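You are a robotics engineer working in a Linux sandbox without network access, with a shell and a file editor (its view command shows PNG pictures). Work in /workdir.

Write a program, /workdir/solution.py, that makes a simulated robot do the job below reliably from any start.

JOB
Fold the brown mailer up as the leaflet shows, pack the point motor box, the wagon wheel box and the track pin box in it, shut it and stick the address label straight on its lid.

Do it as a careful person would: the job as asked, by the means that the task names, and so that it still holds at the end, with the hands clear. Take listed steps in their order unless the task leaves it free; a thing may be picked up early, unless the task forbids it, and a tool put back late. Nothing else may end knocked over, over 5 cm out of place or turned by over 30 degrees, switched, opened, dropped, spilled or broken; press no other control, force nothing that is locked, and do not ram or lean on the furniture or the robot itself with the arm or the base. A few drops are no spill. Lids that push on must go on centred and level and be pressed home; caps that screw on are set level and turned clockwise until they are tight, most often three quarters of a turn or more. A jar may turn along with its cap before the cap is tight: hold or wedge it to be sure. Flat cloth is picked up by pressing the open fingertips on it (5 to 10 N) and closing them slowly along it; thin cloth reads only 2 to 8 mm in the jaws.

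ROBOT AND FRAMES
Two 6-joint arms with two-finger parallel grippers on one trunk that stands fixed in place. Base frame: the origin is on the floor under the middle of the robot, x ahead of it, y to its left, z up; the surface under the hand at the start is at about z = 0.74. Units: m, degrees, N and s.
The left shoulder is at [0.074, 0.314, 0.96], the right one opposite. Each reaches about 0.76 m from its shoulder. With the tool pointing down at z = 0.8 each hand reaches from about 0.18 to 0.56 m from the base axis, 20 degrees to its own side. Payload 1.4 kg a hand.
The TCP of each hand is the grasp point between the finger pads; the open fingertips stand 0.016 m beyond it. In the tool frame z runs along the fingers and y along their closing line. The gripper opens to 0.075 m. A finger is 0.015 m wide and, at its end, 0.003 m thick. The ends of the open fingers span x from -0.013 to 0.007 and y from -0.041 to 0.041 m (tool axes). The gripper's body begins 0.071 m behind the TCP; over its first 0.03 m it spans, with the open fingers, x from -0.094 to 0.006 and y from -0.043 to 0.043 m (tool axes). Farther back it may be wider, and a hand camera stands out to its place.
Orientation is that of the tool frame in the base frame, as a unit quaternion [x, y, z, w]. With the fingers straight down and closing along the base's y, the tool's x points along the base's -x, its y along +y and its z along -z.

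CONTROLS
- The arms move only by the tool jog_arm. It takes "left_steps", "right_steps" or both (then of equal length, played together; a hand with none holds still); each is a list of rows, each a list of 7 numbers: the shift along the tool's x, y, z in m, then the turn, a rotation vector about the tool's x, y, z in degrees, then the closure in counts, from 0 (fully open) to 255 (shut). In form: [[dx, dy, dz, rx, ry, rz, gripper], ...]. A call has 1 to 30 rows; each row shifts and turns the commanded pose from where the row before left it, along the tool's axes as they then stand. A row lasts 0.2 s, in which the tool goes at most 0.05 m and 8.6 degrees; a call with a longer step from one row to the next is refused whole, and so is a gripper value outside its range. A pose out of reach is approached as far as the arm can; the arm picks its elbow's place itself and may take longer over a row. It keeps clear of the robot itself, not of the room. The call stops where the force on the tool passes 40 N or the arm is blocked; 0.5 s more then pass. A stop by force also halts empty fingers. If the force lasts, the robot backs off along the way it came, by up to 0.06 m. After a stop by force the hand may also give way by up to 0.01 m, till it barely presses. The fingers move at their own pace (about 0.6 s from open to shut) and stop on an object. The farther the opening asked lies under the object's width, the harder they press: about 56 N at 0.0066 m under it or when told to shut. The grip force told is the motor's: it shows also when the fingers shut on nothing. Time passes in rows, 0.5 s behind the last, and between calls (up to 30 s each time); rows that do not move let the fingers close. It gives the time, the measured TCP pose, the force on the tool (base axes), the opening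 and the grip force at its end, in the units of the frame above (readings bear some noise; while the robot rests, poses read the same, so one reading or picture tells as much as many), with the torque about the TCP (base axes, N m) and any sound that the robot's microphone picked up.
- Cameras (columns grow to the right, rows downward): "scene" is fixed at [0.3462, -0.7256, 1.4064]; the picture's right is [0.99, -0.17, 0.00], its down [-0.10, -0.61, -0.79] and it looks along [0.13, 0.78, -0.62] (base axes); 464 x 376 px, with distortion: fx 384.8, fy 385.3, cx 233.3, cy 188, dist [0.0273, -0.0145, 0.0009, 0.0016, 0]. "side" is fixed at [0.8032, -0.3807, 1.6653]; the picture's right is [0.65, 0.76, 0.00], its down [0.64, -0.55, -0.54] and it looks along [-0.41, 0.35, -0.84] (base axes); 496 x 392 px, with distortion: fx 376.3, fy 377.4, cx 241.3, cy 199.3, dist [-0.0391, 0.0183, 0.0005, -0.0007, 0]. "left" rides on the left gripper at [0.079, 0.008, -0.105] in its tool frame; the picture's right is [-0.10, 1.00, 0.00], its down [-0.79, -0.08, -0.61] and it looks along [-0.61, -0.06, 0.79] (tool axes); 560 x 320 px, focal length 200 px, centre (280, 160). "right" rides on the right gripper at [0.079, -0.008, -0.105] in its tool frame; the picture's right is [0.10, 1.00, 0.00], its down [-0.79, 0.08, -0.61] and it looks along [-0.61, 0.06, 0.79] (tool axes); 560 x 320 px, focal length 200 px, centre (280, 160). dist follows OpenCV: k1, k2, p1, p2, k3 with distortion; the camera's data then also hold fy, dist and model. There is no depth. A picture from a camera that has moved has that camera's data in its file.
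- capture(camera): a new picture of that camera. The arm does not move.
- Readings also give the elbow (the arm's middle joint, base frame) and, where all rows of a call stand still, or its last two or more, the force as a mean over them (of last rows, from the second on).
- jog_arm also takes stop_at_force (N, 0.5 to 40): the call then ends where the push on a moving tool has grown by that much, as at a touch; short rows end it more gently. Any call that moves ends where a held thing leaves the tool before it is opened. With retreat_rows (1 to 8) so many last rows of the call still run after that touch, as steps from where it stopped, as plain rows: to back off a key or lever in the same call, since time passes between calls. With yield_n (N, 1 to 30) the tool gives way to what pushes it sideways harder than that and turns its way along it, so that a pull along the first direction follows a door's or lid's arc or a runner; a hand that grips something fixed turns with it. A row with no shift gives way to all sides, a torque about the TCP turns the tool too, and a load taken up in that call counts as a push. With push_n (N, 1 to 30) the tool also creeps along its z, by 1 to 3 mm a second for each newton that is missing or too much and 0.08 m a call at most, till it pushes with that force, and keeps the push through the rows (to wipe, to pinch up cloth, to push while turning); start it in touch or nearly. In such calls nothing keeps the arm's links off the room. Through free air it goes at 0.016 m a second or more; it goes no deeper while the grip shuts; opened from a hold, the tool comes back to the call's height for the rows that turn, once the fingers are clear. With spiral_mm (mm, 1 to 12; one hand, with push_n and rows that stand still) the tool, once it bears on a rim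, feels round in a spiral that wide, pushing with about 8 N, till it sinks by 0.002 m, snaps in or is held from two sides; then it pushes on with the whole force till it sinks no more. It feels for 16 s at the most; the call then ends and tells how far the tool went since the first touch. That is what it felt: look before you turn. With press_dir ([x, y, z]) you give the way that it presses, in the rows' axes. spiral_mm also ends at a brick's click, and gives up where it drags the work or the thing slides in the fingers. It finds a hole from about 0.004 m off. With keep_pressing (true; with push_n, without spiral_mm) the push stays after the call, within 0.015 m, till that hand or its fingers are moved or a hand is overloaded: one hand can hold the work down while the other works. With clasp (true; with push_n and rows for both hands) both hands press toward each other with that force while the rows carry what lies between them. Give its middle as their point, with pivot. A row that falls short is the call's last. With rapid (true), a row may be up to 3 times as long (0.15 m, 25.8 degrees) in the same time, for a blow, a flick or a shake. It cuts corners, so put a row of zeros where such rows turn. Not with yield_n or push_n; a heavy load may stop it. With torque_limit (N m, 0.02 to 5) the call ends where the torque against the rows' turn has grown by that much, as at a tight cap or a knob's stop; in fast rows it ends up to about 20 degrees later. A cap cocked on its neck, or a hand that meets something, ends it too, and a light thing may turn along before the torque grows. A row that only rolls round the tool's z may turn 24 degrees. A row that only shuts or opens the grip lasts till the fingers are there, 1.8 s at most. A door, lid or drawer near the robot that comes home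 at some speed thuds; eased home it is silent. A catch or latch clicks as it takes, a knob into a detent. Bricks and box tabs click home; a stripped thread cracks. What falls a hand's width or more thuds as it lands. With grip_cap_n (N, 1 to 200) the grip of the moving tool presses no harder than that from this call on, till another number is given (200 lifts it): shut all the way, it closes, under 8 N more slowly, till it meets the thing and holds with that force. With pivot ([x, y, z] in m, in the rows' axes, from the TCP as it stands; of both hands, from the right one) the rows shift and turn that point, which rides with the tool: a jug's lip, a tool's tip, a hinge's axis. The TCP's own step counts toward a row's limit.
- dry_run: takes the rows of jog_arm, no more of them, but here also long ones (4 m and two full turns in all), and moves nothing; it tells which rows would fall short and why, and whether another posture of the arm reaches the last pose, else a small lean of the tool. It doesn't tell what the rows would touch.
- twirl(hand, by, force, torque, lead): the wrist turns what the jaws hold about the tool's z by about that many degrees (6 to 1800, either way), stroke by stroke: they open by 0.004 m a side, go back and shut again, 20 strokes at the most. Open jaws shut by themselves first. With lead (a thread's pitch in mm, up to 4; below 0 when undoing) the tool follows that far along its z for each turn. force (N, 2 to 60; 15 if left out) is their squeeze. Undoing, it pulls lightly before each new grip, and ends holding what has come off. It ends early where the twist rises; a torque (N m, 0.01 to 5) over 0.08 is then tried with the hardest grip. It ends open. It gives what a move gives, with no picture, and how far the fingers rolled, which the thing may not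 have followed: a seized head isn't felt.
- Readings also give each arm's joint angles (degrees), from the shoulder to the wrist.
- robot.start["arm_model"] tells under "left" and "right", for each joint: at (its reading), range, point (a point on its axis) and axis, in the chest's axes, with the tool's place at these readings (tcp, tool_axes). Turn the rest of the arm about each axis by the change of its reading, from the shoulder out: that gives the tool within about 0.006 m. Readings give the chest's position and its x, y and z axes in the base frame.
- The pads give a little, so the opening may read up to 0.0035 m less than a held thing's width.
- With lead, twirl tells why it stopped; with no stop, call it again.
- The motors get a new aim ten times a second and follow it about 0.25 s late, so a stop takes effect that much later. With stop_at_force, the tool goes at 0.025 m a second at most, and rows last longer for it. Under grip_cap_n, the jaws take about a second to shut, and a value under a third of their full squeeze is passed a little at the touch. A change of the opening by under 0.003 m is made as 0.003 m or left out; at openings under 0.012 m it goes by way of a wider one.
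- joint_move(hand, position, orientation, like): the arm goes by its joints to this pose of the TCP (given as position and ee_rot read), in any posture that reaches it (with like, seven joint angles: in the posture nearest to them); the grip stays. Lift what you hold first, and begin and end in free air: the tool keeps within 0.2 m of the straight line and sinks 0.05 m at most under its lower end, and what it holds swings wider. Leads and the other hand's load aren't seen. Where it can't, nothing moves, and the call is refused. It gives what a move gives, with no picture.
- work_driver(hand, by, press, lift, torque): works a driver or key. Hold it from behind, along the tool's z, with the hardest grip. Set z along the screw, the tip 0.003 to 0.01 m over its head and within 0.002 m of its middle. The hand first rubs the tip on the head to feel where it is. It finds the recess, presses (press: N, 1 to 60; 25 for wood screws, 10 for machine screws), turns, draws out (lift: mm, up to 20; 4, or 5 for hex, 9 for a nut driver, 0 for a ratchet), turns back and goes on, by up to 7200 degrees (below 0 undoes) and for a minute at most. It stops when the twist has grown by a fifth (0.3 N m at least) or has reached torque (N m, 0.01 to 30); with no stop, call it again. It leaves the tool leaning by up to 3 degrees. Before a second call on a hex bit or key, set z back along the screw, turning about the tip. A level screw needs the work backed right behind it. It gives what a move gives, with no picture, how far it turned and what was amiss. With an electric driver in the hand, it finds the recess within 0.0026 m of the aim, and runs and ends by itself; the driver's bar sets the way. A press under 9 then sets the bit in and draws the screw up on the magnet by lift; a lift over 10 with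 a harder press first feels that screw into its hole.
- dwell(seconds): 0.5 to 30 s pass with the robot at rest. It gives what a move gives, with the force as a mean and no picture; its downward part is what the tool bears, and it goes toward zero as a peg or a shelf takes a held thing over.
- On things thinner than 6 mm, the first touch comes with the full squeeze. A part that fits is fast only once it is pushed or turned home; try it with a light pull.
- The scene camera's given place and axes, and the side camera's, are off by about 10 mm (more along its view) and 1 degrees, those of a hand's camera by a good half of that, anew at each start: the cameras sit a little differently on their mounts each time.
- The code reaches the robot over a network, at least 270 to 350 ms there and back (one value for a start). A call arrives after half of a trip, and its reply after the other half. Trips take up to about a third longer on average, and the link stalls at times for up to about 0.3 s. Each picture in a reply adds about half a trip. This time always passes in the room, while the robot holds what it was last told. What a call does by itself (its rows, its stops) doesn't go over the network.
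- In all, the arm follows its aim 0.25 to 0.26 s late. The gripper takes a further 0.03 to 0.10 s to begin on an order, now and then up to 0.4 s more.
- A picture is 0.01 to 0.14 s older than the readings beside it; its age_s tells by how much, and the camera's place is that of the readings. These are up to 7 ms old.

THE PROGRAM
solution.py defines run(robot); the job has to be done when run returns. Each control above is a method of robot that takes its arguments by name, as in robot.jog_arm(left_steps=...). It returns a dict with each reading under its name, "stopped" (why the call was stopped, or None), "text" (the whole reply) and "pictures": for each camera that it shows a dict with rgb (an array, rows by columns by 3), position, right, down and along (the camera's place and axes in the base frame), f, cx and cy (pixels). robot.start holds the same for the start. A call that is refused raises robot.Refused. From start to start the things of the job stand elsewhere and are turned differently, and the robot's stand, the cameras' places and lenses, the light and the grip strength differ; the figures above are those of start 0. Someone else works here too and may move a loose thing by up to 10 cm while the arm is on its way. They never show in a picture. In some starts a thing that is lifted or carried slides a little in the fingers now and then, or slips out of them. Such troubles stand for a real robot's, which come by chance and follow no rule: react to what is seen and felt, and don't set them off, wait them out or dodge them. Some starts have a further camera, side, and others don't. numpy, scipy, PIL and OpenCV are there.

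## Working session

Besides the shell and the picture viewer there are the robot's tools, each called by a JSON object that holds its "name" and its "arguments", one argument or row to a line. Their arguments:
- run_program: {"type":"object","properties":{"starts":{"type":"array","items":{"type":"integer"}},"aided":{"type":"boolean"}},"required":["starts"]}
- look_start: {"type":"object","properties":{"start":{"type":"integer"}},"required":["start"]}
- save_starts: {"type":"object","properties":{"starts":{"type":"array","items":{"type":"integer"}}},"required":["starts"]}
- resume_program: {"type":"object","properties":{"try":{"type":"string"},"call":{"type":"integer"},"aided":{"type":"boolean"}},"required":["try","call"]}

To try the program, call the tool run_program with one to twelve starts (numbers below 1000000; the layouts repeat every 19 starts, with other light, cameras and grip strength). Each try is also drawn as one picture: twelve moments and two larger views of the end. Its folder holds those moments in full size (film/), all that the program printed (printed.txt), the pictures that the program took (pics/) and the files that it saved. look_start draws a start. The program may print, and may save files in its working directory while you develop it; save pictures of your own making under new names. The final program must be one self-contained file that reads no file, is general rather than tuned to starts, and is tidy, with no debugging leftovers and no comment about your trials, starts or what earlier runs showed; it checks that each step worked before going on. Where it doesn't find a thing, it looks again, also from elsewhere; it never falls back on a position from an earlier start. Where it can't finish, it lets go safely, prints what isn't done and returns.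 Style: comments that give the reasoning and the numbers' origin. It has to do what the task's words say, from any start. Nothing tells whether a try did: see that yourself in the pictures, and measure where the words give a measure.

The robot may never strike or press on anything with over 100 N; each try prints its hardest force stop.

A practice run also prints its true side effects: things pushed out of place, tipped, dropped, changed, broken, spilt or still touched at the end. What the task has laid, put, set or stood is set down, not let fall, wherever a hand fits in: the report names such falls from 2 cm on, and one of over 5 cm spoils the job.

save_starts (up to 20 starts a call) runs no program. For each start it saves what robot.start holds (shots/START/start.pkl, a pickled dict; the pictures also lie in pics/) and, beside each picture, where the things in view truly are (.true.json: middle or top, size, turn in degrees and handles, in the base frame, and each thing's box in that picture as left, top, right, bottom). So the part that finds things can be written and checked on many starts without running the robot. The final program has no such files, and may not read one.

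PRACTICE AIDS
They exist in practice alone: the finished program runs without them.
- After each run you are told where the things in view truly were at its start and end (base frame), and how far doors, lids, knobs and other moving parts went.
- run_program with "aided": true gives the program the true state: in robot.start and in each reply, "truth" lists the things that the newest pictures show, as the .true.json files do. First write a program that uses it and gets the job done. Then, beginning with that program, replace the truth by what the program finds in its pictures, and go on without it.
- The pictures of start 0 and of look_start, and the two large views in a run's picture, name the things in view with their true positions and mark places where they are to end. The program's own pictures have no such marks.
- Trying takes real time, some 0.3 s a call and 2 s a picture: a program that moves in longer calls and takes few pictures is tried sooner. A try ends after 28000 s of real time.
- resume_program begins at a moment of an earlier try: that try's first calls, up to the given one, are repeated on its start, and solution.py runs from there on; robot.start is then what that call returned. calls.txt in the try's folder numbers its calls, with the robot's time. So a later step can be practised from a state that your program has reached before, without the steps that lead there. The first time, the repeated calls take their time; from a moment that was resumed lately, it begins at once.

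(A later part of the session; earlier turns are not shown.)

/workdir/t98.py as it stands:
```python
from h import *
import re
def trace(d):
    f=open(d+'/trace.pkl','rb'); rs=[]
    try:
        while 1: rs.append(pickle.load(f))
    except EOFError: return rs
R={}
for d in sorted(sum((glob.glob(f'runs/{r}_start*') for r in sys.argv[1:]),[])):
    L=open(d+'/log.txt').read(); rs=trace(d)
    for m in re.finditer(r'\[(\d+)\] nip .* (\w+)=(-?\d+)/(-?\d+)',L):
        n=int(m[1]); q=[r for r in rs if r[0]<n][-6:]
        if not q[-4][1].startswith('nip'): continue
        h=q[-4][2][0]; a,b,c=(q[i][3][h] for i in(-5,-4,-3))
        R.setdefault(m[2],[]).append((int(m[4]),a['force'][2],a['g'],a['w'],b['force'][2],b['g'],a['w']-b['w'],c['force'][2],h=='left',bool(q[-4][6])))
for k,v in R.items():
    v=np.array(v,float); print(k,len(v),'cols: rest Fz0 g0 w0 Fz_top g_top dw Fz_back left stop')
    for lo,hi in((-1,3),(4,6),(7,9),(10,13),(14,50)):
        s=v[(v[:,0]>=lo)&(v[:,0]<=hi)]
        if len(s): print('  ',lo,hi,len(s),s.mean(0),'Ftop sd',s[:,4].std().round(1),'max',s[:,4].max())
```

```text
truly, parts that move: brown mailer right inner wall turns from 90 (shut) to 0 (open) degrees: 0 at the start, -0.3 to 110.8 on the way, 86.5 at the end; brown mailer right wall top turns from 90 (shut) to 0 (open) degrees: 0 at the start, -0.2 to 99.5 on the way, 92.9 at the end; brown mailer right outer wall turns from 90 (shut) to 0 (open) degrees: -0 at the start, -0.1 to 90.3 on the way, 89.6 at the end; brown mailer right front ear turns from 90 (shut) to 0 (open) degrees: -0 at the start, -44.1 to 160.7 on the way, 89.5 at the end; brown mailer right back ear turns from 90 (shut) to 0 (open) degrees: 0 at the start, 0 to 164.1 on the way, 89.5 at the end; brown mailer left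 inner wall turns from 90 (shut) to 0 (open) degrees: 0 at the start, -0.5 to 108.7 on the way, 86.3 at the end; brown mailer left wall top turns from 90 (shut) to 0 (open) degrees: 0 at the start, -0.4 to 99.3 on the way, 93.2 at the end; brown mailer right lid wing turns from 90 (shut) to 0 (open) degrees: 0 at the start, -2 to 91.5 on the way, 89.2 at the end

start 146: the program ran to its end; ended at 1082 s after 792 calls; force stops 0; side effects: none; picture: runs/114_start146/film.png
truly, at the start (base frame, m): brown mailer middle [0.427, -0.017, 0.741], turned -85.0 degrees; point motor box middle [0.391, 0.358, 0.754], turned 107.0 degrees; brown mailer inside top [0.431, -0.017, 0.743], turned -85.0 degrees; wagon wheel box middle [0.47, 0.382, 0.754], turned 107.0 degrees; track pin box middle [0.548, 0.406, 0.754], turned 107.0 degrees; address label middle [0.546, -0.372, 0.815], turned -90.0 degrees; order board middle [0.468, 0.382, 0.743], turned 107.0 degrees; brown mailer right inner wall middle [0.447, -0.225, 0.741], turned to 0.0 degrees (shut 90.0, open 0.0); brown mailer right wall top middle [0.443, -0.186, 0.741], turned to 0.0 degrees (shut 90.0, open 0.0); brown mailer right front ear middle [0.347, -0.14, 0.741], turned to -0.0 degrees (shut 90.0, open 0.0); label feeder middle [0.589, -0.371, 0.777], turned -90.0 degrees; brown mailer right outer wall middle [0.439, -0.147, 0.741], turned to -0.0 degrees (shut 90.0, open 0.0); brown mailer right back ear middle [0.529, -0.123, 0.741], turned to 0.0 degrees (shut 90.0, open 0.0); brown mailer left inner wall middle [0.408, 0.191, 0.741], turned to 0.0 degrees (shut 90.0, open 0.0)
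truly, at the end (base frame, m): brown mailer middle [0.371, 0.158, 0.778], turned -119.0 degrees; point motor box middle [0.391, 0.358, 0.754], turned 107.0 degrees; brown mailer inside top [0.374, 0.156, 0.776], turned -119.0 degrees; wagon wheel box middle [0.47, 0.382, 0.754], turned 107.0 degrees; track pin box middle [0.548, 0.406, 0.754], turned 107.0 degrees; address label middle [0.546, -0.372, 0.815], turned -90.0 degrees; brown mailer left front ear middle [0.413, 0.242, 0.832], turned to 82.3 degrees (shut 90.0, open 0.0); brown mailer left inner wall middle [0.481, 0.283, 0.82], turned to 58.2 degrees (shut 90.0, open 0.0); brown mailer left wall top middle [0.463, 0.299, 0.791], turned to 32.1 degrees (shut 90.0, open 0.0); brown mailer front wall middle [0.349, 0.171, 0.845], turned to 79.8 degrees (shut 90.0, open 0.0); brown mailer left outer wall middle [0.438, 0.269, 0.783], turned to 11.8 degrees (shut 90.0, open 0.0); order board middle [0.468, 0.382, 0.743], turned 107.0 degrees; brown mailer left back ear middle [0.483, 0.197, 0.767], turned to 91.9 degrees (shut 90.0, open 0.0); brown mailer right front ear middle [0.323, 0.082, 0.832], turned to 88.4 degrees (shut 90.0, open 0.0); brown mailer back wall middle [0.441, 0.119, 0.742], turned to 39.7 degrees (shut 90.0, open 0.0); brown mailer right outer wall middle [0.307, 0.045, 0.778], turned to -0.1 degrees (shut 90.0, open 0.0)
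truly, parts that move: brown mailer right inner wall turns from 90 (shut) to 0 (open) degrees: 0 at the start, 0 to 0.2 on the way, -0 at the end; brown mailer right wall top turns from 90 (shut) to 0 (open) degrees: 0 at the start, 0 to 1.3 on the way, 0.4 at the end; brown mailer right front ear turns from 90 (shut) to 0 (open) degrees: -0 at the start, -49.8 to 161.1 on the way, 88.4 at the end; brown mailer right outer wall turns from 90 (shut) to 0 (open) degrees: -0 at the start, -0.2 to 5.9 on the way, -0.1 at the end; brown mailer right back ear turns from 90 (shut) to 0 (open) degrees: 0 at the start, 0 to 164.8 on the way, 77.7 at the end; brown mailer left inner wall turns from 90 (shut) to 0 (open) degrees: 0 at the start, -0.5 to 102.4 on the way, 58.2 at the end; brown mailer left wall top turns from 90 (shut) to 0 (open) degrees: 0 at the start, -0.4 to 98.9 on the way, 32.1 at the end; brown mailer left outer wall turns from 90 (shut) to 0 (open) degrees: -0 at the start, -1.9 to 90.3 on the way, 11.8 at the end

start 147: the program ran to its end; ended at 1370 s after 929 calls; force stops 0; side effects: none; picture: runs/114_start147/film.png
truly, at the start (base frame, m): brown mailer middle [0.249, -0.017, 0.741], turned -102.0 degrees; point motor box middle [0.435, 0.436, 0.754], turned 2.0 degrees; brown mailer inside top [0.253, -0.018, 0.743], turned -102.0 degrees; wagon wheel box middle [0.439, 0.354, 0.754], turned 2.0 degrees; track pin box middle [0.442, 0.273, 0.754], turned 2.0 degrees; address label middle [0.357, -0.433, 0.815], turned -68.0 degrees; brown mailer back wall middle [0.341, -0.036, 0.741], turned to -0.0 degrees (shut 90.0, open 0.0); brown mailer right back ear middle [0.316, -0.148, 0.741], turned to 0.0 degrees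 (shut 90.0, open 0.0); brown mailer lid middle [0.43, -0.054, 0.741], turned to -0.0 degrees (shut 90.0, open 0.0); brown mailer right lid wing middle [0.407, -0.161, 0.741], turned to 0.0 degrees (shut 90.0, open 0.0); brown mailer right outer wall middle [0.223, -0.144, 0.741], turned to -0.0 degrees (shut 90.0, open 0.0); brown mailer right wall top middle [0.215, -0.183, 0.741], turned to 0.0 degrees (shut 90.0, open 0.0); brown mailer left back ear middle [0.362, 0.077, 0.741], turned to 0.0 degrees (shut 90.0, open 0.0); brown mailer left lid wing middle [0.451, 0.053, 0.741], turned to 0.0 degrees (shut 90.0, open 0.0); brown mailer front wall middle [0.159, 0.002, 0.741], turned to 0.0 degrees (shut 90.0, open 0.0); brown mailer right inner wall middle [0.207, -0.222, 0.741], turned to 0.0 degrees (shut 90.0, open 0.0)
truly, at the end (base frame, m): address label middle [0.443, -0.031, 0.814], turned -90.0 degrees; label feeder middle [0.397, -0.417, 0.777], turned -68.0 degrees; order board middle [0.442, 0.357, 0.743], turned 2.0 degrees; brown mailer right wall top middle [0.444, -0.102, 0.814], turned to 92.9 degrees (shut 90.0, open 0.0); brown mailer right outer wall middle [0.444, -0.105, 0.778], turned to 89.6 degrees (shut 90.0, open 0.0); brown mailer right inner wall middle [0.444, -0.098, 0.778], turned to 86.9 degrees (shut 90.0, open 0.0); brown mailer right lid wing middle [0.446, -0.094, 0.785], turned to 88.8 degrees (shut 90.0, open 0.0); brown mailer left wall top middle [0.448, 0.079, 0.814], turned to 92.8 degrees (shut 90.0, open 0.0); brown mailer left outer wall middle [0.448, 0.082, 0.778], turned to 89.6 degrees (shut 90.0, open 0.0); brown mailer left inner wall middle [0.447, 0.075, 0.778], turned to 86.9 degrees (shut 90.0, open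 0.0); brown mailer left lid wing middle [0.449, 0.071, 0.785], turned to 88.9 degrees (shut 90.0, open 0.0); brown mailer lid middle [0.446, -0.012, 0.812], turned to 91.4 degrees (shut 90.0, open 0.0); brown mailer front wall middle [0.389, -0.01, 0.778], turned to 89.3 degrees (shut 90.0, open 0.0); brown mailer back wall middle [0.502, -0.013, 0.778], turned to 91.0 degrees (shut 90.0, open 0.0)
truly, parts that move: brown mailer back wall turns from 90 (shut) to 0 (open) degrees: -0 at the start, -0 to 92.4 on the way, 91 at the end; brown mailer right back ear turns from 90 (shut) to 0 (open) degrees: 0 at the start, 0 to 161.7 on the way, 89.5 at the end; brown mailer lid turns from 90 (shut) to 0 (open) degrees: -0 at the start, -2.5 to 91.4 on the way, 91.4 at the end; brown mailer right lid wing turns from 90 (shut) to 0 (open) degrees: 0 at the start, -1.5 to 89.1 on the way, 88.8 at the end; brown mailer right outer wall turns from 90 (shut) to 0 (open) degrees: -0 at the start, -1.7 to 90.3 on the way, 89.6 at the end; brown mailer right wall top turns from 90 (shut) to 0 (open) degrees: 0 at the start, -0.7 to 99.3 on the way, 92.9 at the end; brown mailer left back ear turns from 90 (shut) to 0 (open) degrees: 0 at the start, 0 to 163.7 on the way, 89.5 at the end; brown mailer left lid wing turns from 90 (shut) to 0 (open) degrees: 0 at the start, -1.4 to 91 on the way, 88.9 at the end

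start 150: the program ran to its end; ended at 1343 s after 902 calls; force stops 0; side effects: none; picture: runs/114_start150/film.png
truly, at the start (base frame, m): brown mailer middle [0.442, -0.122, 0.741], turned -106.0 degrees; point motor box middle [0.483, 0.229, 0.754], turned 111.0 degrees; brown mailer inside top [0.446, -0.123, 0.743], turned -106.0 degrees; wagon wheel box middle [0.56, 0.259, 0.754], turned 111.0 degrees; track pin box middle [0.636, 0.289, 0.754], turned 111.0 degrees; address label middle [0.525, -0.422, 0.815], turned -117.0 degrees; brown mailer right inner wall middle [0.384, -0.323, 0.741], turned to 0.0 degrees (shut 90.0, open 0.0); brown mailer right wall top middle [0.395, -0.285, 0.741], turned to 0.0 degrees (shut 90.0, open 0.0); brown mailer right outer wall middle [0.406, -0.247, 0.741], turned to -0.0 degrees (shut 90.0, open 0.0); brown mailer right front ear middle [0.322, -0.207, 0.741], turned to -0.0 degrees (shut 90.0, open 0.0); label feeder middle [0.563, -0.442, 0.777], turned -117.0 degrees; brown mailer right back ear middle [0.498, -0.258, 0.741], turned to 0.0 degrees (shut 90.0, open 0.0); order board middle [0.558, 0.258, 0.743], turned 111.0 degrees
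truly, at the end (base frame, m): address label middle [0.442, -0.03, 0.814], turned -88.0 degrees; label feeder middle [0.564, -0.442, 0.777], turned -117.0 degrees; brown mailer right wall top middle [0.445, -0.101, 0.814], turned to 94.0 degrees (shut 90.0, open 0.0); order board middle [0.56, 0.258, 0.743], turned 111.0 degrees; brown mailer right outer wall middle [0.445, -0.104, 0.778], turned to 89.6 degrees (shut 90.0, open 0.0); brown mailer left wall top middle [0.444, 0.08, 0.814], turned to 93.2 degrees (shut 90.0, open 0.0); brown mailer right inner wall middle [0.445, -0.097, 0.778], turned to 85.5 degrees (shut 90.0, open 0.0); brown mailer right lid wing middle [0.447, -0.093, 0.785], turned to 89.2 degrees (shut 90.0, open 0.0); brown mailer left outer wall middle [0.444, 0.083, 0.778], turned to 89.6 degrees (shut 90.0, open 0.0); brown mailer left inner wall middle [0.444, 0.076, 0.778], turned to 86.4 degrees (shut 90.0, open 0.0); brown mailer left lid wing middle [0.446, 0.072, 0.785], turned to 89.1 degrees (shut 90.0, open 0.0); brown mailer lid middle [0.445, -0.01, 0.812], turned to 91.4 degrees (shut 90.0, open 0.0); brown mailer front wall middle [0.388, -0.011, 0.778], turned to 89.4 degrees (shut 90.0, open 0.0); brown mailer tuck flap middle [0.391, -0.011, 0.777], turned to 88.2 degrees (shut 90.0, open 0.0); brown mailer back wall middle [0.5, -0.01, 0.778], turned to 91.0 degrees (shut 90.0, open 0.0)
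truly, parts that move: brown mailer right inner wall turns from 90 (shut) to 0 (open) degrees: 0 at the start, -0.8 to 106.9 on the way, 85.5 at the end; brown mailer right wall top turns from 90 (shut) to 0 (open) degrees: 0 at the start, -0.8 to 99.4 on the way, 94 at the end; brown mailer right outer wall turns from 90 (shut) to 0 (open) degrees: -0 at the start, -0.5 to 90.3 on the way, 89.6 at the end; brown mailer right front ear turns from 90 (shut) to 0 (open) degrees: -0 at the start, -41.7 to 162.2 on the way, 89.5 at the end; brown mailer right back ear turns from 90 (shut) to 0 (open) degrees: 0 at the start, 0 to 165.8 on the way, 89.5 at the end; brown mailer left inner wall turns from 90 (shut) to 0 (open) degrees: 0 at the start, -0.1 to 110.4 on the way, 86.4 at the end; brown mailer left front ear turns from 90 (shut) to 0 (open) degrees: -0 at the start, -41.7 to 161.4 on the way, 89.5 at the end; brown mailer left wall top turns from 90 (shut) to 0 (open) degrees: 0 at the start, 0 to 99.3 on the way, 93.2 at the end

start 153: the program ran to its end; ended at 1467 s after 961 calls; force stops 0; side effects: none; picture: runs/114_start153/film.png
truly, at the start (base frame, m): brown mailer middle [0.28, 0.033, 0.741], turned -68.0 degrees; point motor box middle [0.299, 0.508, 0.754], turned 14.0 degrees; brown mailer inside top [0.284, 0.034, 0.743], turned -68.0 degrees; wagon wheel box middle [0.318, 0.429, 0.754], turned 14.0 degrees; track pin box middle [0.338, 0.349, 0.754], turned 14.0 degrees; address label middle [0.411, -0.299, 0.815], turned -113.0 degrees; brown mailer front wall middle [0.194, -0.001, 0.741], turned to -0.0 degrees (shut 90.0, open 0.0); brown mailer back wall middle [0.367, 0.067, 0.741], turned to -0.0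 degrees (shut 90.0, open 0.0); brown mailer left inner wall middle [0.203, 0.227, 0.741], turned to 0.0 degrees (shut 90.0, open 0.0); order board middle [0.318, 0.431, 0.743], turned 14.0 degrees; brown mailer left back ear middle [0.323, 0.174, 0.741], turned to 0.0 degrees (shut 90.0, open 0.0); brown mailer right outer wall middle [0.328, -0.088, 0.741], turned to -0.0 degrees (shut 90.0, open 0.0); brown mailer left wall top middle [0.218, 0.191, 0.741], turned to 0.0 degrees (shut 90.0, open 0.0); brown mailer left outer wall middle [0.232, 0.154, 0.741], turned to -0.0 degrees (shut 90.0, open 0.0); brown mailer right front ear middle [0.237, -0.108, 0.741], turned to -0.0 degrees (shut 90.0, open 0.0); brown mailer left front ear middle [0.153, 0.106, 0.741], turned to -0.0 degrees (shut 90.0, open 0.0)
truly, at the end (base frame, m): address label middle [0.45, -0.027, 0.814], turned -91.0 degrees; order board middle [0.322, 0.434, 0.743], turned 14.0 degrees; label feeder middle [0.451, -0.316, 0.777], turned -113.0 degrees; brown mailer right wall top middle [0.45, -0.096, 0.814], turned to 94.6 degrees (shut 90.0, open 0.0); brown mailer right outer wall middle [0.45, -0.099, 0.778], turned to 89.7 degrees (shut 90.0, open 0.0); brown mailer left wall top middle [0.455, 0.085, 0.814], turned to 94.7 degrees (shut 90.0, open 0.0); brown mailer right inner wall middle [0.45, -0.092, 0.778], turned to 84.8 degrees (shut 90.0, open 0.0); brown mailer right lid wing middle [0.453, -0.088, 0.785], turned to 89.2 degrees (shut 90.0, open 0.0); brown mailer left outer wall middle [0.455, 0.088, 0.778], turned to 89.7 degrees (shut 90.0, open 0.0); brown mailer left inner wall middle [0.455, 0.081, 0.778], turned to 84.8 degrees (shut 90.0, open 0.0); brown mailer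 left lid wing middle [0.457, 0.077, 0.785], turned to 89.2 degrees (shut 90.0, open 0.0); brown mailer lid middle [0.453, -0.006, 0.812], turned to 91.5 degrees (shut 90.0, open 0.0); brown mailer front wall middle [0.396, -0.004, 0.778], turned to 89.4 degrees (shut 90.0, open 0.0); brown mailer tuck flap middle [0.399, -0.004, 0.777], turned to 88.2 degrees (shut 90.0, open 0.0); brown mailer back wall middle [0.509, -0.007, 0.778], turned to 91.0 degrees (shut 90.0, open 0.0)
truly, parts that move: brown mailer front wall turns from 90 (shut) to 0 (open) degrees: -0 at the start, -0 to 153.8 on the way, 89.4 at the end; brown mailer back wall turns from 90 (shut) to 0 (open) degrees: -0 at the start, -0 to 92.4 on the way, 91 at the end; brown mailer left inner wall turns from 90 (shut) to 0 (open) degrees: 0 at the start, -0.1 to 100.6 on the way, 84.8 at the end; brown mailer left back ear turns from 90 (shut) to 0 (open) degrees: 0 at the start, 0 to 163 on the way, 89.5 at the end; brown mailer right outer wall turns from 90 (shut) to 0 (open) degrees: -0 at the start, -0.1 to 90.3 on the way, 89.7 at the end; brown mailer left wall top turns from 90 (shut) to 0 (open) degrees: 0 at the start, 0 to 99.3 on the way, 94.7 at the end; brown mailer left outer wall turns from 90 (shut) to 0 (open) degrees: -0 at the start, -0.1 to 90.3 on the way, 89.7 at the end; brown mailer right front ear turns from 90 (shut) to 0 (open) degrees: -0 at the start, -46 to 160.8 on the way, 89.5 at the end

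start 155: the program ran to its end; ended at 1348 s after 907 calls; force stops 0; side effects: none; picture: runs/114_start155/film.png
truly, at the start (base frame, m): brown mailer middle [0.43, -0.065, 0.741], turned -92.0 degrees; point motor box middle [0.617, 0.411, 0.754], turned 10.0 degrees; brown mailer inside top [0.434, -0.065, 0.743], turned -92.0 degrees; wagon wheel box middle [0.63, 0.33, 0.754], turned 10.0 degrees; track pin box middle [0.644, 0.25, 0.754], turned 10.0 degrees; address label middle [0.527, -0.446, 0.815], turned -95.0 degrees; brown mailer front wall middle [0.337, -0.061, 0.741], turned to 0.0 degrees (shut 90.0, open 0.0); brown mailer right front ear middle [0.334, -0.177, 0.741], turned to -0.0 degrees (shut 90.0, open 0.0); brown mailer right outer wall middle [0.425, -0.195, 0.741], turned to -0.0 degrees (shut 90.0, open 0.0); brown mailer left front ear middle [0.343, 0.054, 0.741], turned to -0.0 degrees (shut 90.0, open 0.0); brown mailer right wall top middle [0.423, -0.235, 0.741], turned to 0.0 degrees (shut 90.0, open 0.0); brown mailer left outer wall middle [0.435, 0.065, 0.741], turned to -0.0 degrees (shut 90.0, open 0.0); brown mailer back wall middle [0.523, -0.069, 0.741], turned to -0.0 degrees (shut 90.0, open 0.0); brown mailer right inner wall middle [0.421, -0.274, 0.741], turned to 0.0 degrees (shut 90.0, open 0.0); brown mailer right back ear middle [0.517, -0.184, 0.741], turned to 0.0 degrees (shut 90.0, open 0.0); brown mailer left wall top middle [0.436, 0.105, 0.741], turned to 0.0 degrees (shut 90.0, open 0.0)
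truly, at the end (base frame, m): address label middle [0.448, -0.036, 0.815], turned -92.0 degrees; label feeder middle [0.57, -0.45, 0.777], turned -95.0 degrees; brown mailer right wall top middle [0.44, -0.103, 0.814], turned to 92.8 degrees (shut 90.0, open 0.0); brown mailer right outer wall middle [0.44, -0.107, 0.778], turned to 89.6 degrees (shut 90.0, open 0.0); brown mailer left wall top middle [0.453, 0.076, 0.814], turned to 93.0 degrees (shut 90.0, open 0.0); brown mailer right lid wing middle [0.443, -0.096, 0.785], turned to 89.1 degrees (shut 90.0, open 0.0); brown mailer right inner wall middle [0.44, -0.1, 0.778], turned to 86.7 degrees (shut 90.0, open 0.0); brown mailer left outer wall middle [0.453, 0.08, 0.778], turned to 89.6 degrees (shut 90.0, open 0.0); brown mailer left inner wall middle [0.453, 0.073, 0.778], turned to 86.5 degrees (shut 90.0, open 0.0); brown mailer left lid wing middle [0.455, 0.069, 0.785], turned to 89.2 degrees (shut 90.0, open 0.0); order board middle [0.632, 0.333, 0.743], turned 9.0 degrees; brown mailer lid middle [0.447, -0.013, 0.812], turned to 91.5 degrees (shut 90.0, open 0.0); brown mailer front wall middle [0.39, -0.009, 0.778], turned to 89.4 degrees (shut 90.0, open 0.0); brown mailer tuck flap middle [0.393, -0.01, 0.777], turned to 88.2 degrees (shut 90.0, open 0.0); brown mailer back wall middle [0.502, -0.017, 0.778], turned to 90.9 degrees (shut 90.0, open 0.0)
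truly, parts that move: brown mailer front wall turns from 90 (shut) to 0 (open) degrees: 0 at the start, 0 to 151.7 on the way, 89.4 at the end; brown mailer right front ear turns from 90 (shut) to 0 (open) degrees: -0 at the start, -38.8 to 161.7 on the way, 89.5 at the end; brown mailer right outer wall turns from 90 (shut) to 0 (open) degrees: -0 at the start, -0.1 to 90.3 on the way, 89.6 at the end; brown mailer left front ear turns from 90 (shut) to 0 (open) degrees: -0 at the start, -38.8 to 160.2 on the way, 89.5 at the end; brown mailer right wall top turns from 90 (shut) to 0 (open) degrees: 0 at the start, -0.4 to 99.4 on the way, 92.8 at the end; brown mailer left outer wall turns from 90 (shut) to 0 (open) degrees: -0 at the start, -0.4 to 90.3 on the way, 89.6 at the end; brown mailer back wall turns from 90 (shut) to 0 (open) degrees: -0 at the start, -0 to 92.4 on the way, 90.9 at the end; brown mailer right inner wall turns from 90 (shut) to 0 (open) degrees: 0 at the start, -0.4 to 109.6 on the way, 86.7 at the end

start 156: the program ran to its end; ended at 1362 s after 896 calls; force stops 1, the hardest at 43 N; side effects: none; picture: runs/114_start156/film.png
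truly, at the start (base frame, m): brown mailer middle [0.418, -0.017, 0.741], turned -97.0 degrees; point motor box middle [0.698, 0.307, 0.754], turned -145.0 degrees; brown mailer inside top [0.422, -0.018, 0.743], turned -97.0 degrees; wagon wheel box middle [0.651, 0.374, 0.754], turned -145.0 degrees; track pin box middle [0.604, 0.441, 0.754], turned -145.0 degrees; address label middle [0.53, -0.363, 0.815], turned -89.0 degrees; brown mailer right front ear middle [0.313, -0.12, 0.741], turned to -0.0 degrees (shut 90.0, open 0.0); brown mailer right outer wall middle [0.402, -0.146, 0.741], turned to -0.0 degrees (shut 90.0, open 0.0); brown mailer front wall middle [0.326, -0.005, 0.741], turned to 0.0 degrees (shut 90.0, open 0.0); brown mailer left inner wall middle [0.445, 0.19, 0.741], turned to 0.0 degrees (shut 90.0, open 0.0); brown mailer left wall top middle [0.44, 0.151, 0.741], turned to 0.0 degrees (shut 90.0, open 0.0); brown mailer right wall top middle [0.396, -0.186, 0.741], turned to 0.0 degrees (shut 90.0, open 0.0); brown mailer left front ear middle [0.342, 0.109, 0.741], turned to -0.0 degrees (shut 90.0, open 0.0); brown mailer left outer wall middle [0.434, 0.112, 0.741], turned to -0.0 degrees (shut 90.0, open 0.0); brown mailer right inner wall middle [0.391, -0.225, 0.741], turned to 0.0 degrees (shut 90.0, open 0.0); brown mailer right back ear middle [0.494, -0.143, 0.741], turned to 0.0 degrees (shut 90.0, open 0.0)
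truly, at the end (base frame, m): address label middle [0.452, -0.038, 0.814], turned -92.0 degrees; brown mailer left wall top middle [0.451, 0.076, 0.814], turned to 93.6 degrees (shut 90.0, open 0.0); brown mailer left outer wall middle [0.451, 0.079, 0.778], turned to 89.6 degrees (shut 90.0, open 0.0); label feeder middle [0.574, -0.363, 0.777], turned -89.0 degrees; brown mailer left inner wall middle [0.451, 0.072, 0.778], turned to 85.9 degrees (shut 90.0, open 0.0); brown mailer left lid wing middle [0.453, 0.068, 0.785], turned to 89.2 degrees (shut 90.0, open 0.0); order board middle [0.654, 0.371, 0.743], turned -146.0 degrees; brown mailer right wall top middle [0.445, -0.104, 0.814], turned to 94.7 degrees (shut 90.0, open 0.0); brown mailer front wall middle [0.391, -0.012, 0.778], turned to 89.3 degrees (shut 90.0, open 0.0); brown mailer lid middle [0.449, -0.014, 0.812], turned to 91.4 degrees (shut 90.0, open 0.0); brown mailer tuck flap middle [0.394, -0.013, 0.777], turned to 88.3 degrees (shut 90.0, open 0.0); brown mailer right outer wall middle [0.445, -0.108, 0.778], turned to 89.7 degrees (shut 90.0, open 0.0)
truly, parts that move: brown mailer right front ear turns from 90 (shut) to 0 (open) degrees: -0 at the start, -40.6 to 160.5 on the way, 89.5 at the end; brown mailer right outer wall turns from 90 (shut) to 0 (open) degrees: -0 at the start, -0.1 to 90.3 on the way, 89.7 at the end; brown mailer front wall turns from 90 (shut) to 0 (open) degrees: 0 at the start, 0 to 152.9 on the way, 89.3 at the end; brown mailer left inner wall turns from 90 (shut) to 0 (open) degrees: 0 at the start, -1.4 to 107.9 on the way, 85.9 at the end; brown mailer left wall top turns from 90 (shut) to 0 (open) degrees: 0 at the start, -1.7 to 99 on the way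, 93.6 at the end; brown mailer right wall top turns from 90 (shut) to 0 (open) degrees: 0 at the start, -0.5 to 99.2 on the way, 94.7 at the end; brown mailer left front ear turns from 90 (shut) to 0 (open) degrees: -0 at the start, -40.6 to 160.6 on the way, 89.5 at the end; brown mailer left outer wall turns from 90 (shut) to 0 (open) degrees: -0 at the start, -2.7 to 90.3 on the way, 89.6 at the end
```

```bash
cd /workdir && grep MODE runs/114_start*/log.txt | cut -c1-150; grep -E '!!|Defeat|STOP.*limit|MODE 1' runs/114_start*/log.txt | cut -c10-190; python3 t98.py 114
```

```text
runs/114_start140/log.txt:MODE 0
runs/114_start141/log.txt:MODE 2
runs/114_start142/log.txt:MODE 0
runs/114_start143/log.txt:MODE 1
runs/114_start144/log.txt:MODE 2
runs/114_start145/log.txt:MODE 2
runs/114_start146/log.txt:MODE 3
runs/114_start147/log.txt:MODE 1
runs/114_start150/log.txt:MODE 0
runs/114_start153/log.txt:MODE 1
runs/114_start155/log.txt:MODE 3
runs/114_start156/log.txt:MODE 3
start142/log.txt:  !! rolling the left side wall in: the move was stopped: stopped in row 4 (left hand): the held thing left the tool; the commanded pose is now the measured one
start143/log.txt:MODE 1
start143/log.txt:  !! rolling the left side wall in: the mailer is not to be seen in the shape expected
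start144/log.txt:  !! rolling the left side wall in: the left hand has shut to 0 mm, not on what it should hold
start144/log.txt:   STOP 840 stopped in row 7 (right hand): the force on the tool passed its limit at 40 N (the readings are from after the
start145/log.txt:  !! moving the mailer: the left hand finds no free way to [247.  30. 850.]
start145/log.txt:  !! packing the wagon wheel box: the left arm was stopped on its way: stopped in row 18 (left hand): the held thing left the tool; the commanded pose is now the me
start146/log.txt:  !! rolling the left side wall in: the move was stopped: left hand out of reach, approached as far as the arm can: row 1 (row 1: the arm would meet the other arm; 
start146/log.txt:  !! rolling the left side wall in: the left hand finds no free way to [308. 136. 829.]
start146/log.txt:  !! rolling the left side wall in: the left hand finds no free way to [308. 135. 830.]
start146/log.txt:  !! rolling the right side wall in: the left hand has shut to 2 mm, not on what it should hold
start146/log.txt:  !! rolling the right side wall in: the mailer is not to be seen in the shape expected
start146/log.txt:  !! rolling the right side wall in: the mailer is not to be seen in the shape expected
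start146/log.txt:  !! rolling the right side wall in: the mailer is not to be seen in the shape expected
start146/log.txt:  !! rolling the right side wall in: the mailer is not to be seen in the shape expected
start146/log.txt:  !! rolling the right side wall in: the mailer is not to be seen in the shape expected
start146/log.txt:  !! rolling the right side wall in: the mailer is not to be seen in the shape expected
start146/log.txt:  !! rolling the right side wall in: the mailer is not to be seen in the shape expected
start146/log.txt:    raise Defeat(what)
start146/log.txt:lib.Defeat: rolling the right side wall in
start147/log.txt:MODE 1
start147/log.txt:  !! rolling the left side wall in: the mailer is not to be seen in the shape expected
start153/log.txt:MODE 1
start153/log.txt:  !! rolling the left side wall in: the mailer is not to be seen in the shape expected
start155/log.txt:  !! packing the point motor box: the left arm was stopped on its way: stopped in row 16 (left hand): the held thing left the tool; the commanded pose is now the me
start155/log.txt:  !! packing the wagon wheel box: the left arm was stopped on its way: stopped in row 1 (left hand): the held thing left the tool; the commanded pose is now the mea
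start156/log.txt:   STOP 213 stopped in row 5 (right hand): the force on the tool passed its limit at 43 N (the readings are from after the
start156/log.txt:  !! moving the mailer: the right arm was stopped on its way: stopped in row 5 (right hand): the force on the tool passed its limit at 43 N (the readings are from a
start156/log.txt:  !! rolling the right side wall in: the left hand finds no free way to [342.  71. 851.]
start156/log.txt:  !! packing the point motor box: the left hand has shut to 0 mm, not on what it should hold
LBear 12 cols: rest Fz0 g0 w0 Fz_top g_top dw Fz_back left stop
   7 9 5 [ 8.4 19.6 11.  50.3 12.7  6.2  0.9 16.3  1.   0. ] Ftop sd 0.8 max 13.5
   10 13 7 [10.9 19.9  9.4 50.2 13.8  5.1  0.7 17.3  1.   0. ] Ftop sd 0.9 max 14.7
RBear 12 cols: rest Fz0 g0 w0 Fz_top g_top dw Fz_back left stop
   7 9 5 [ 8.6 20.2  9.4 50.6 14.   4.6  0.8 17.8  0.   0. ] Ftop sd 1.5 max 16.4
   10 13 7 [11.  19.8  9.4 49.9 13.2  5.4  0.6 17.5  0.   0. ] Ftop sd 1.0 max 14.6
front 12 cols: rest Fz0 g0 w0 Fz_top g_top dw Fz_back left stop
   4 6 2 [ 5.  18.8  7.3 70.9 12.2  0.1  2.7 15.2  0.5  0. ] Ftop sd 0.3 max 12.6
   7 9 5 [ 8.8 18.7  8.6 69.7 12.   5.2  0.6 16.4  0.8  0. ] Ftop sd 0.7 max 13.2
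   10 13 5 [11.  18.4  8.9 69.4 11.8  8.6  0.7 17.2  0.8  0. ] Ftop sd 1.0 max 13.2
```

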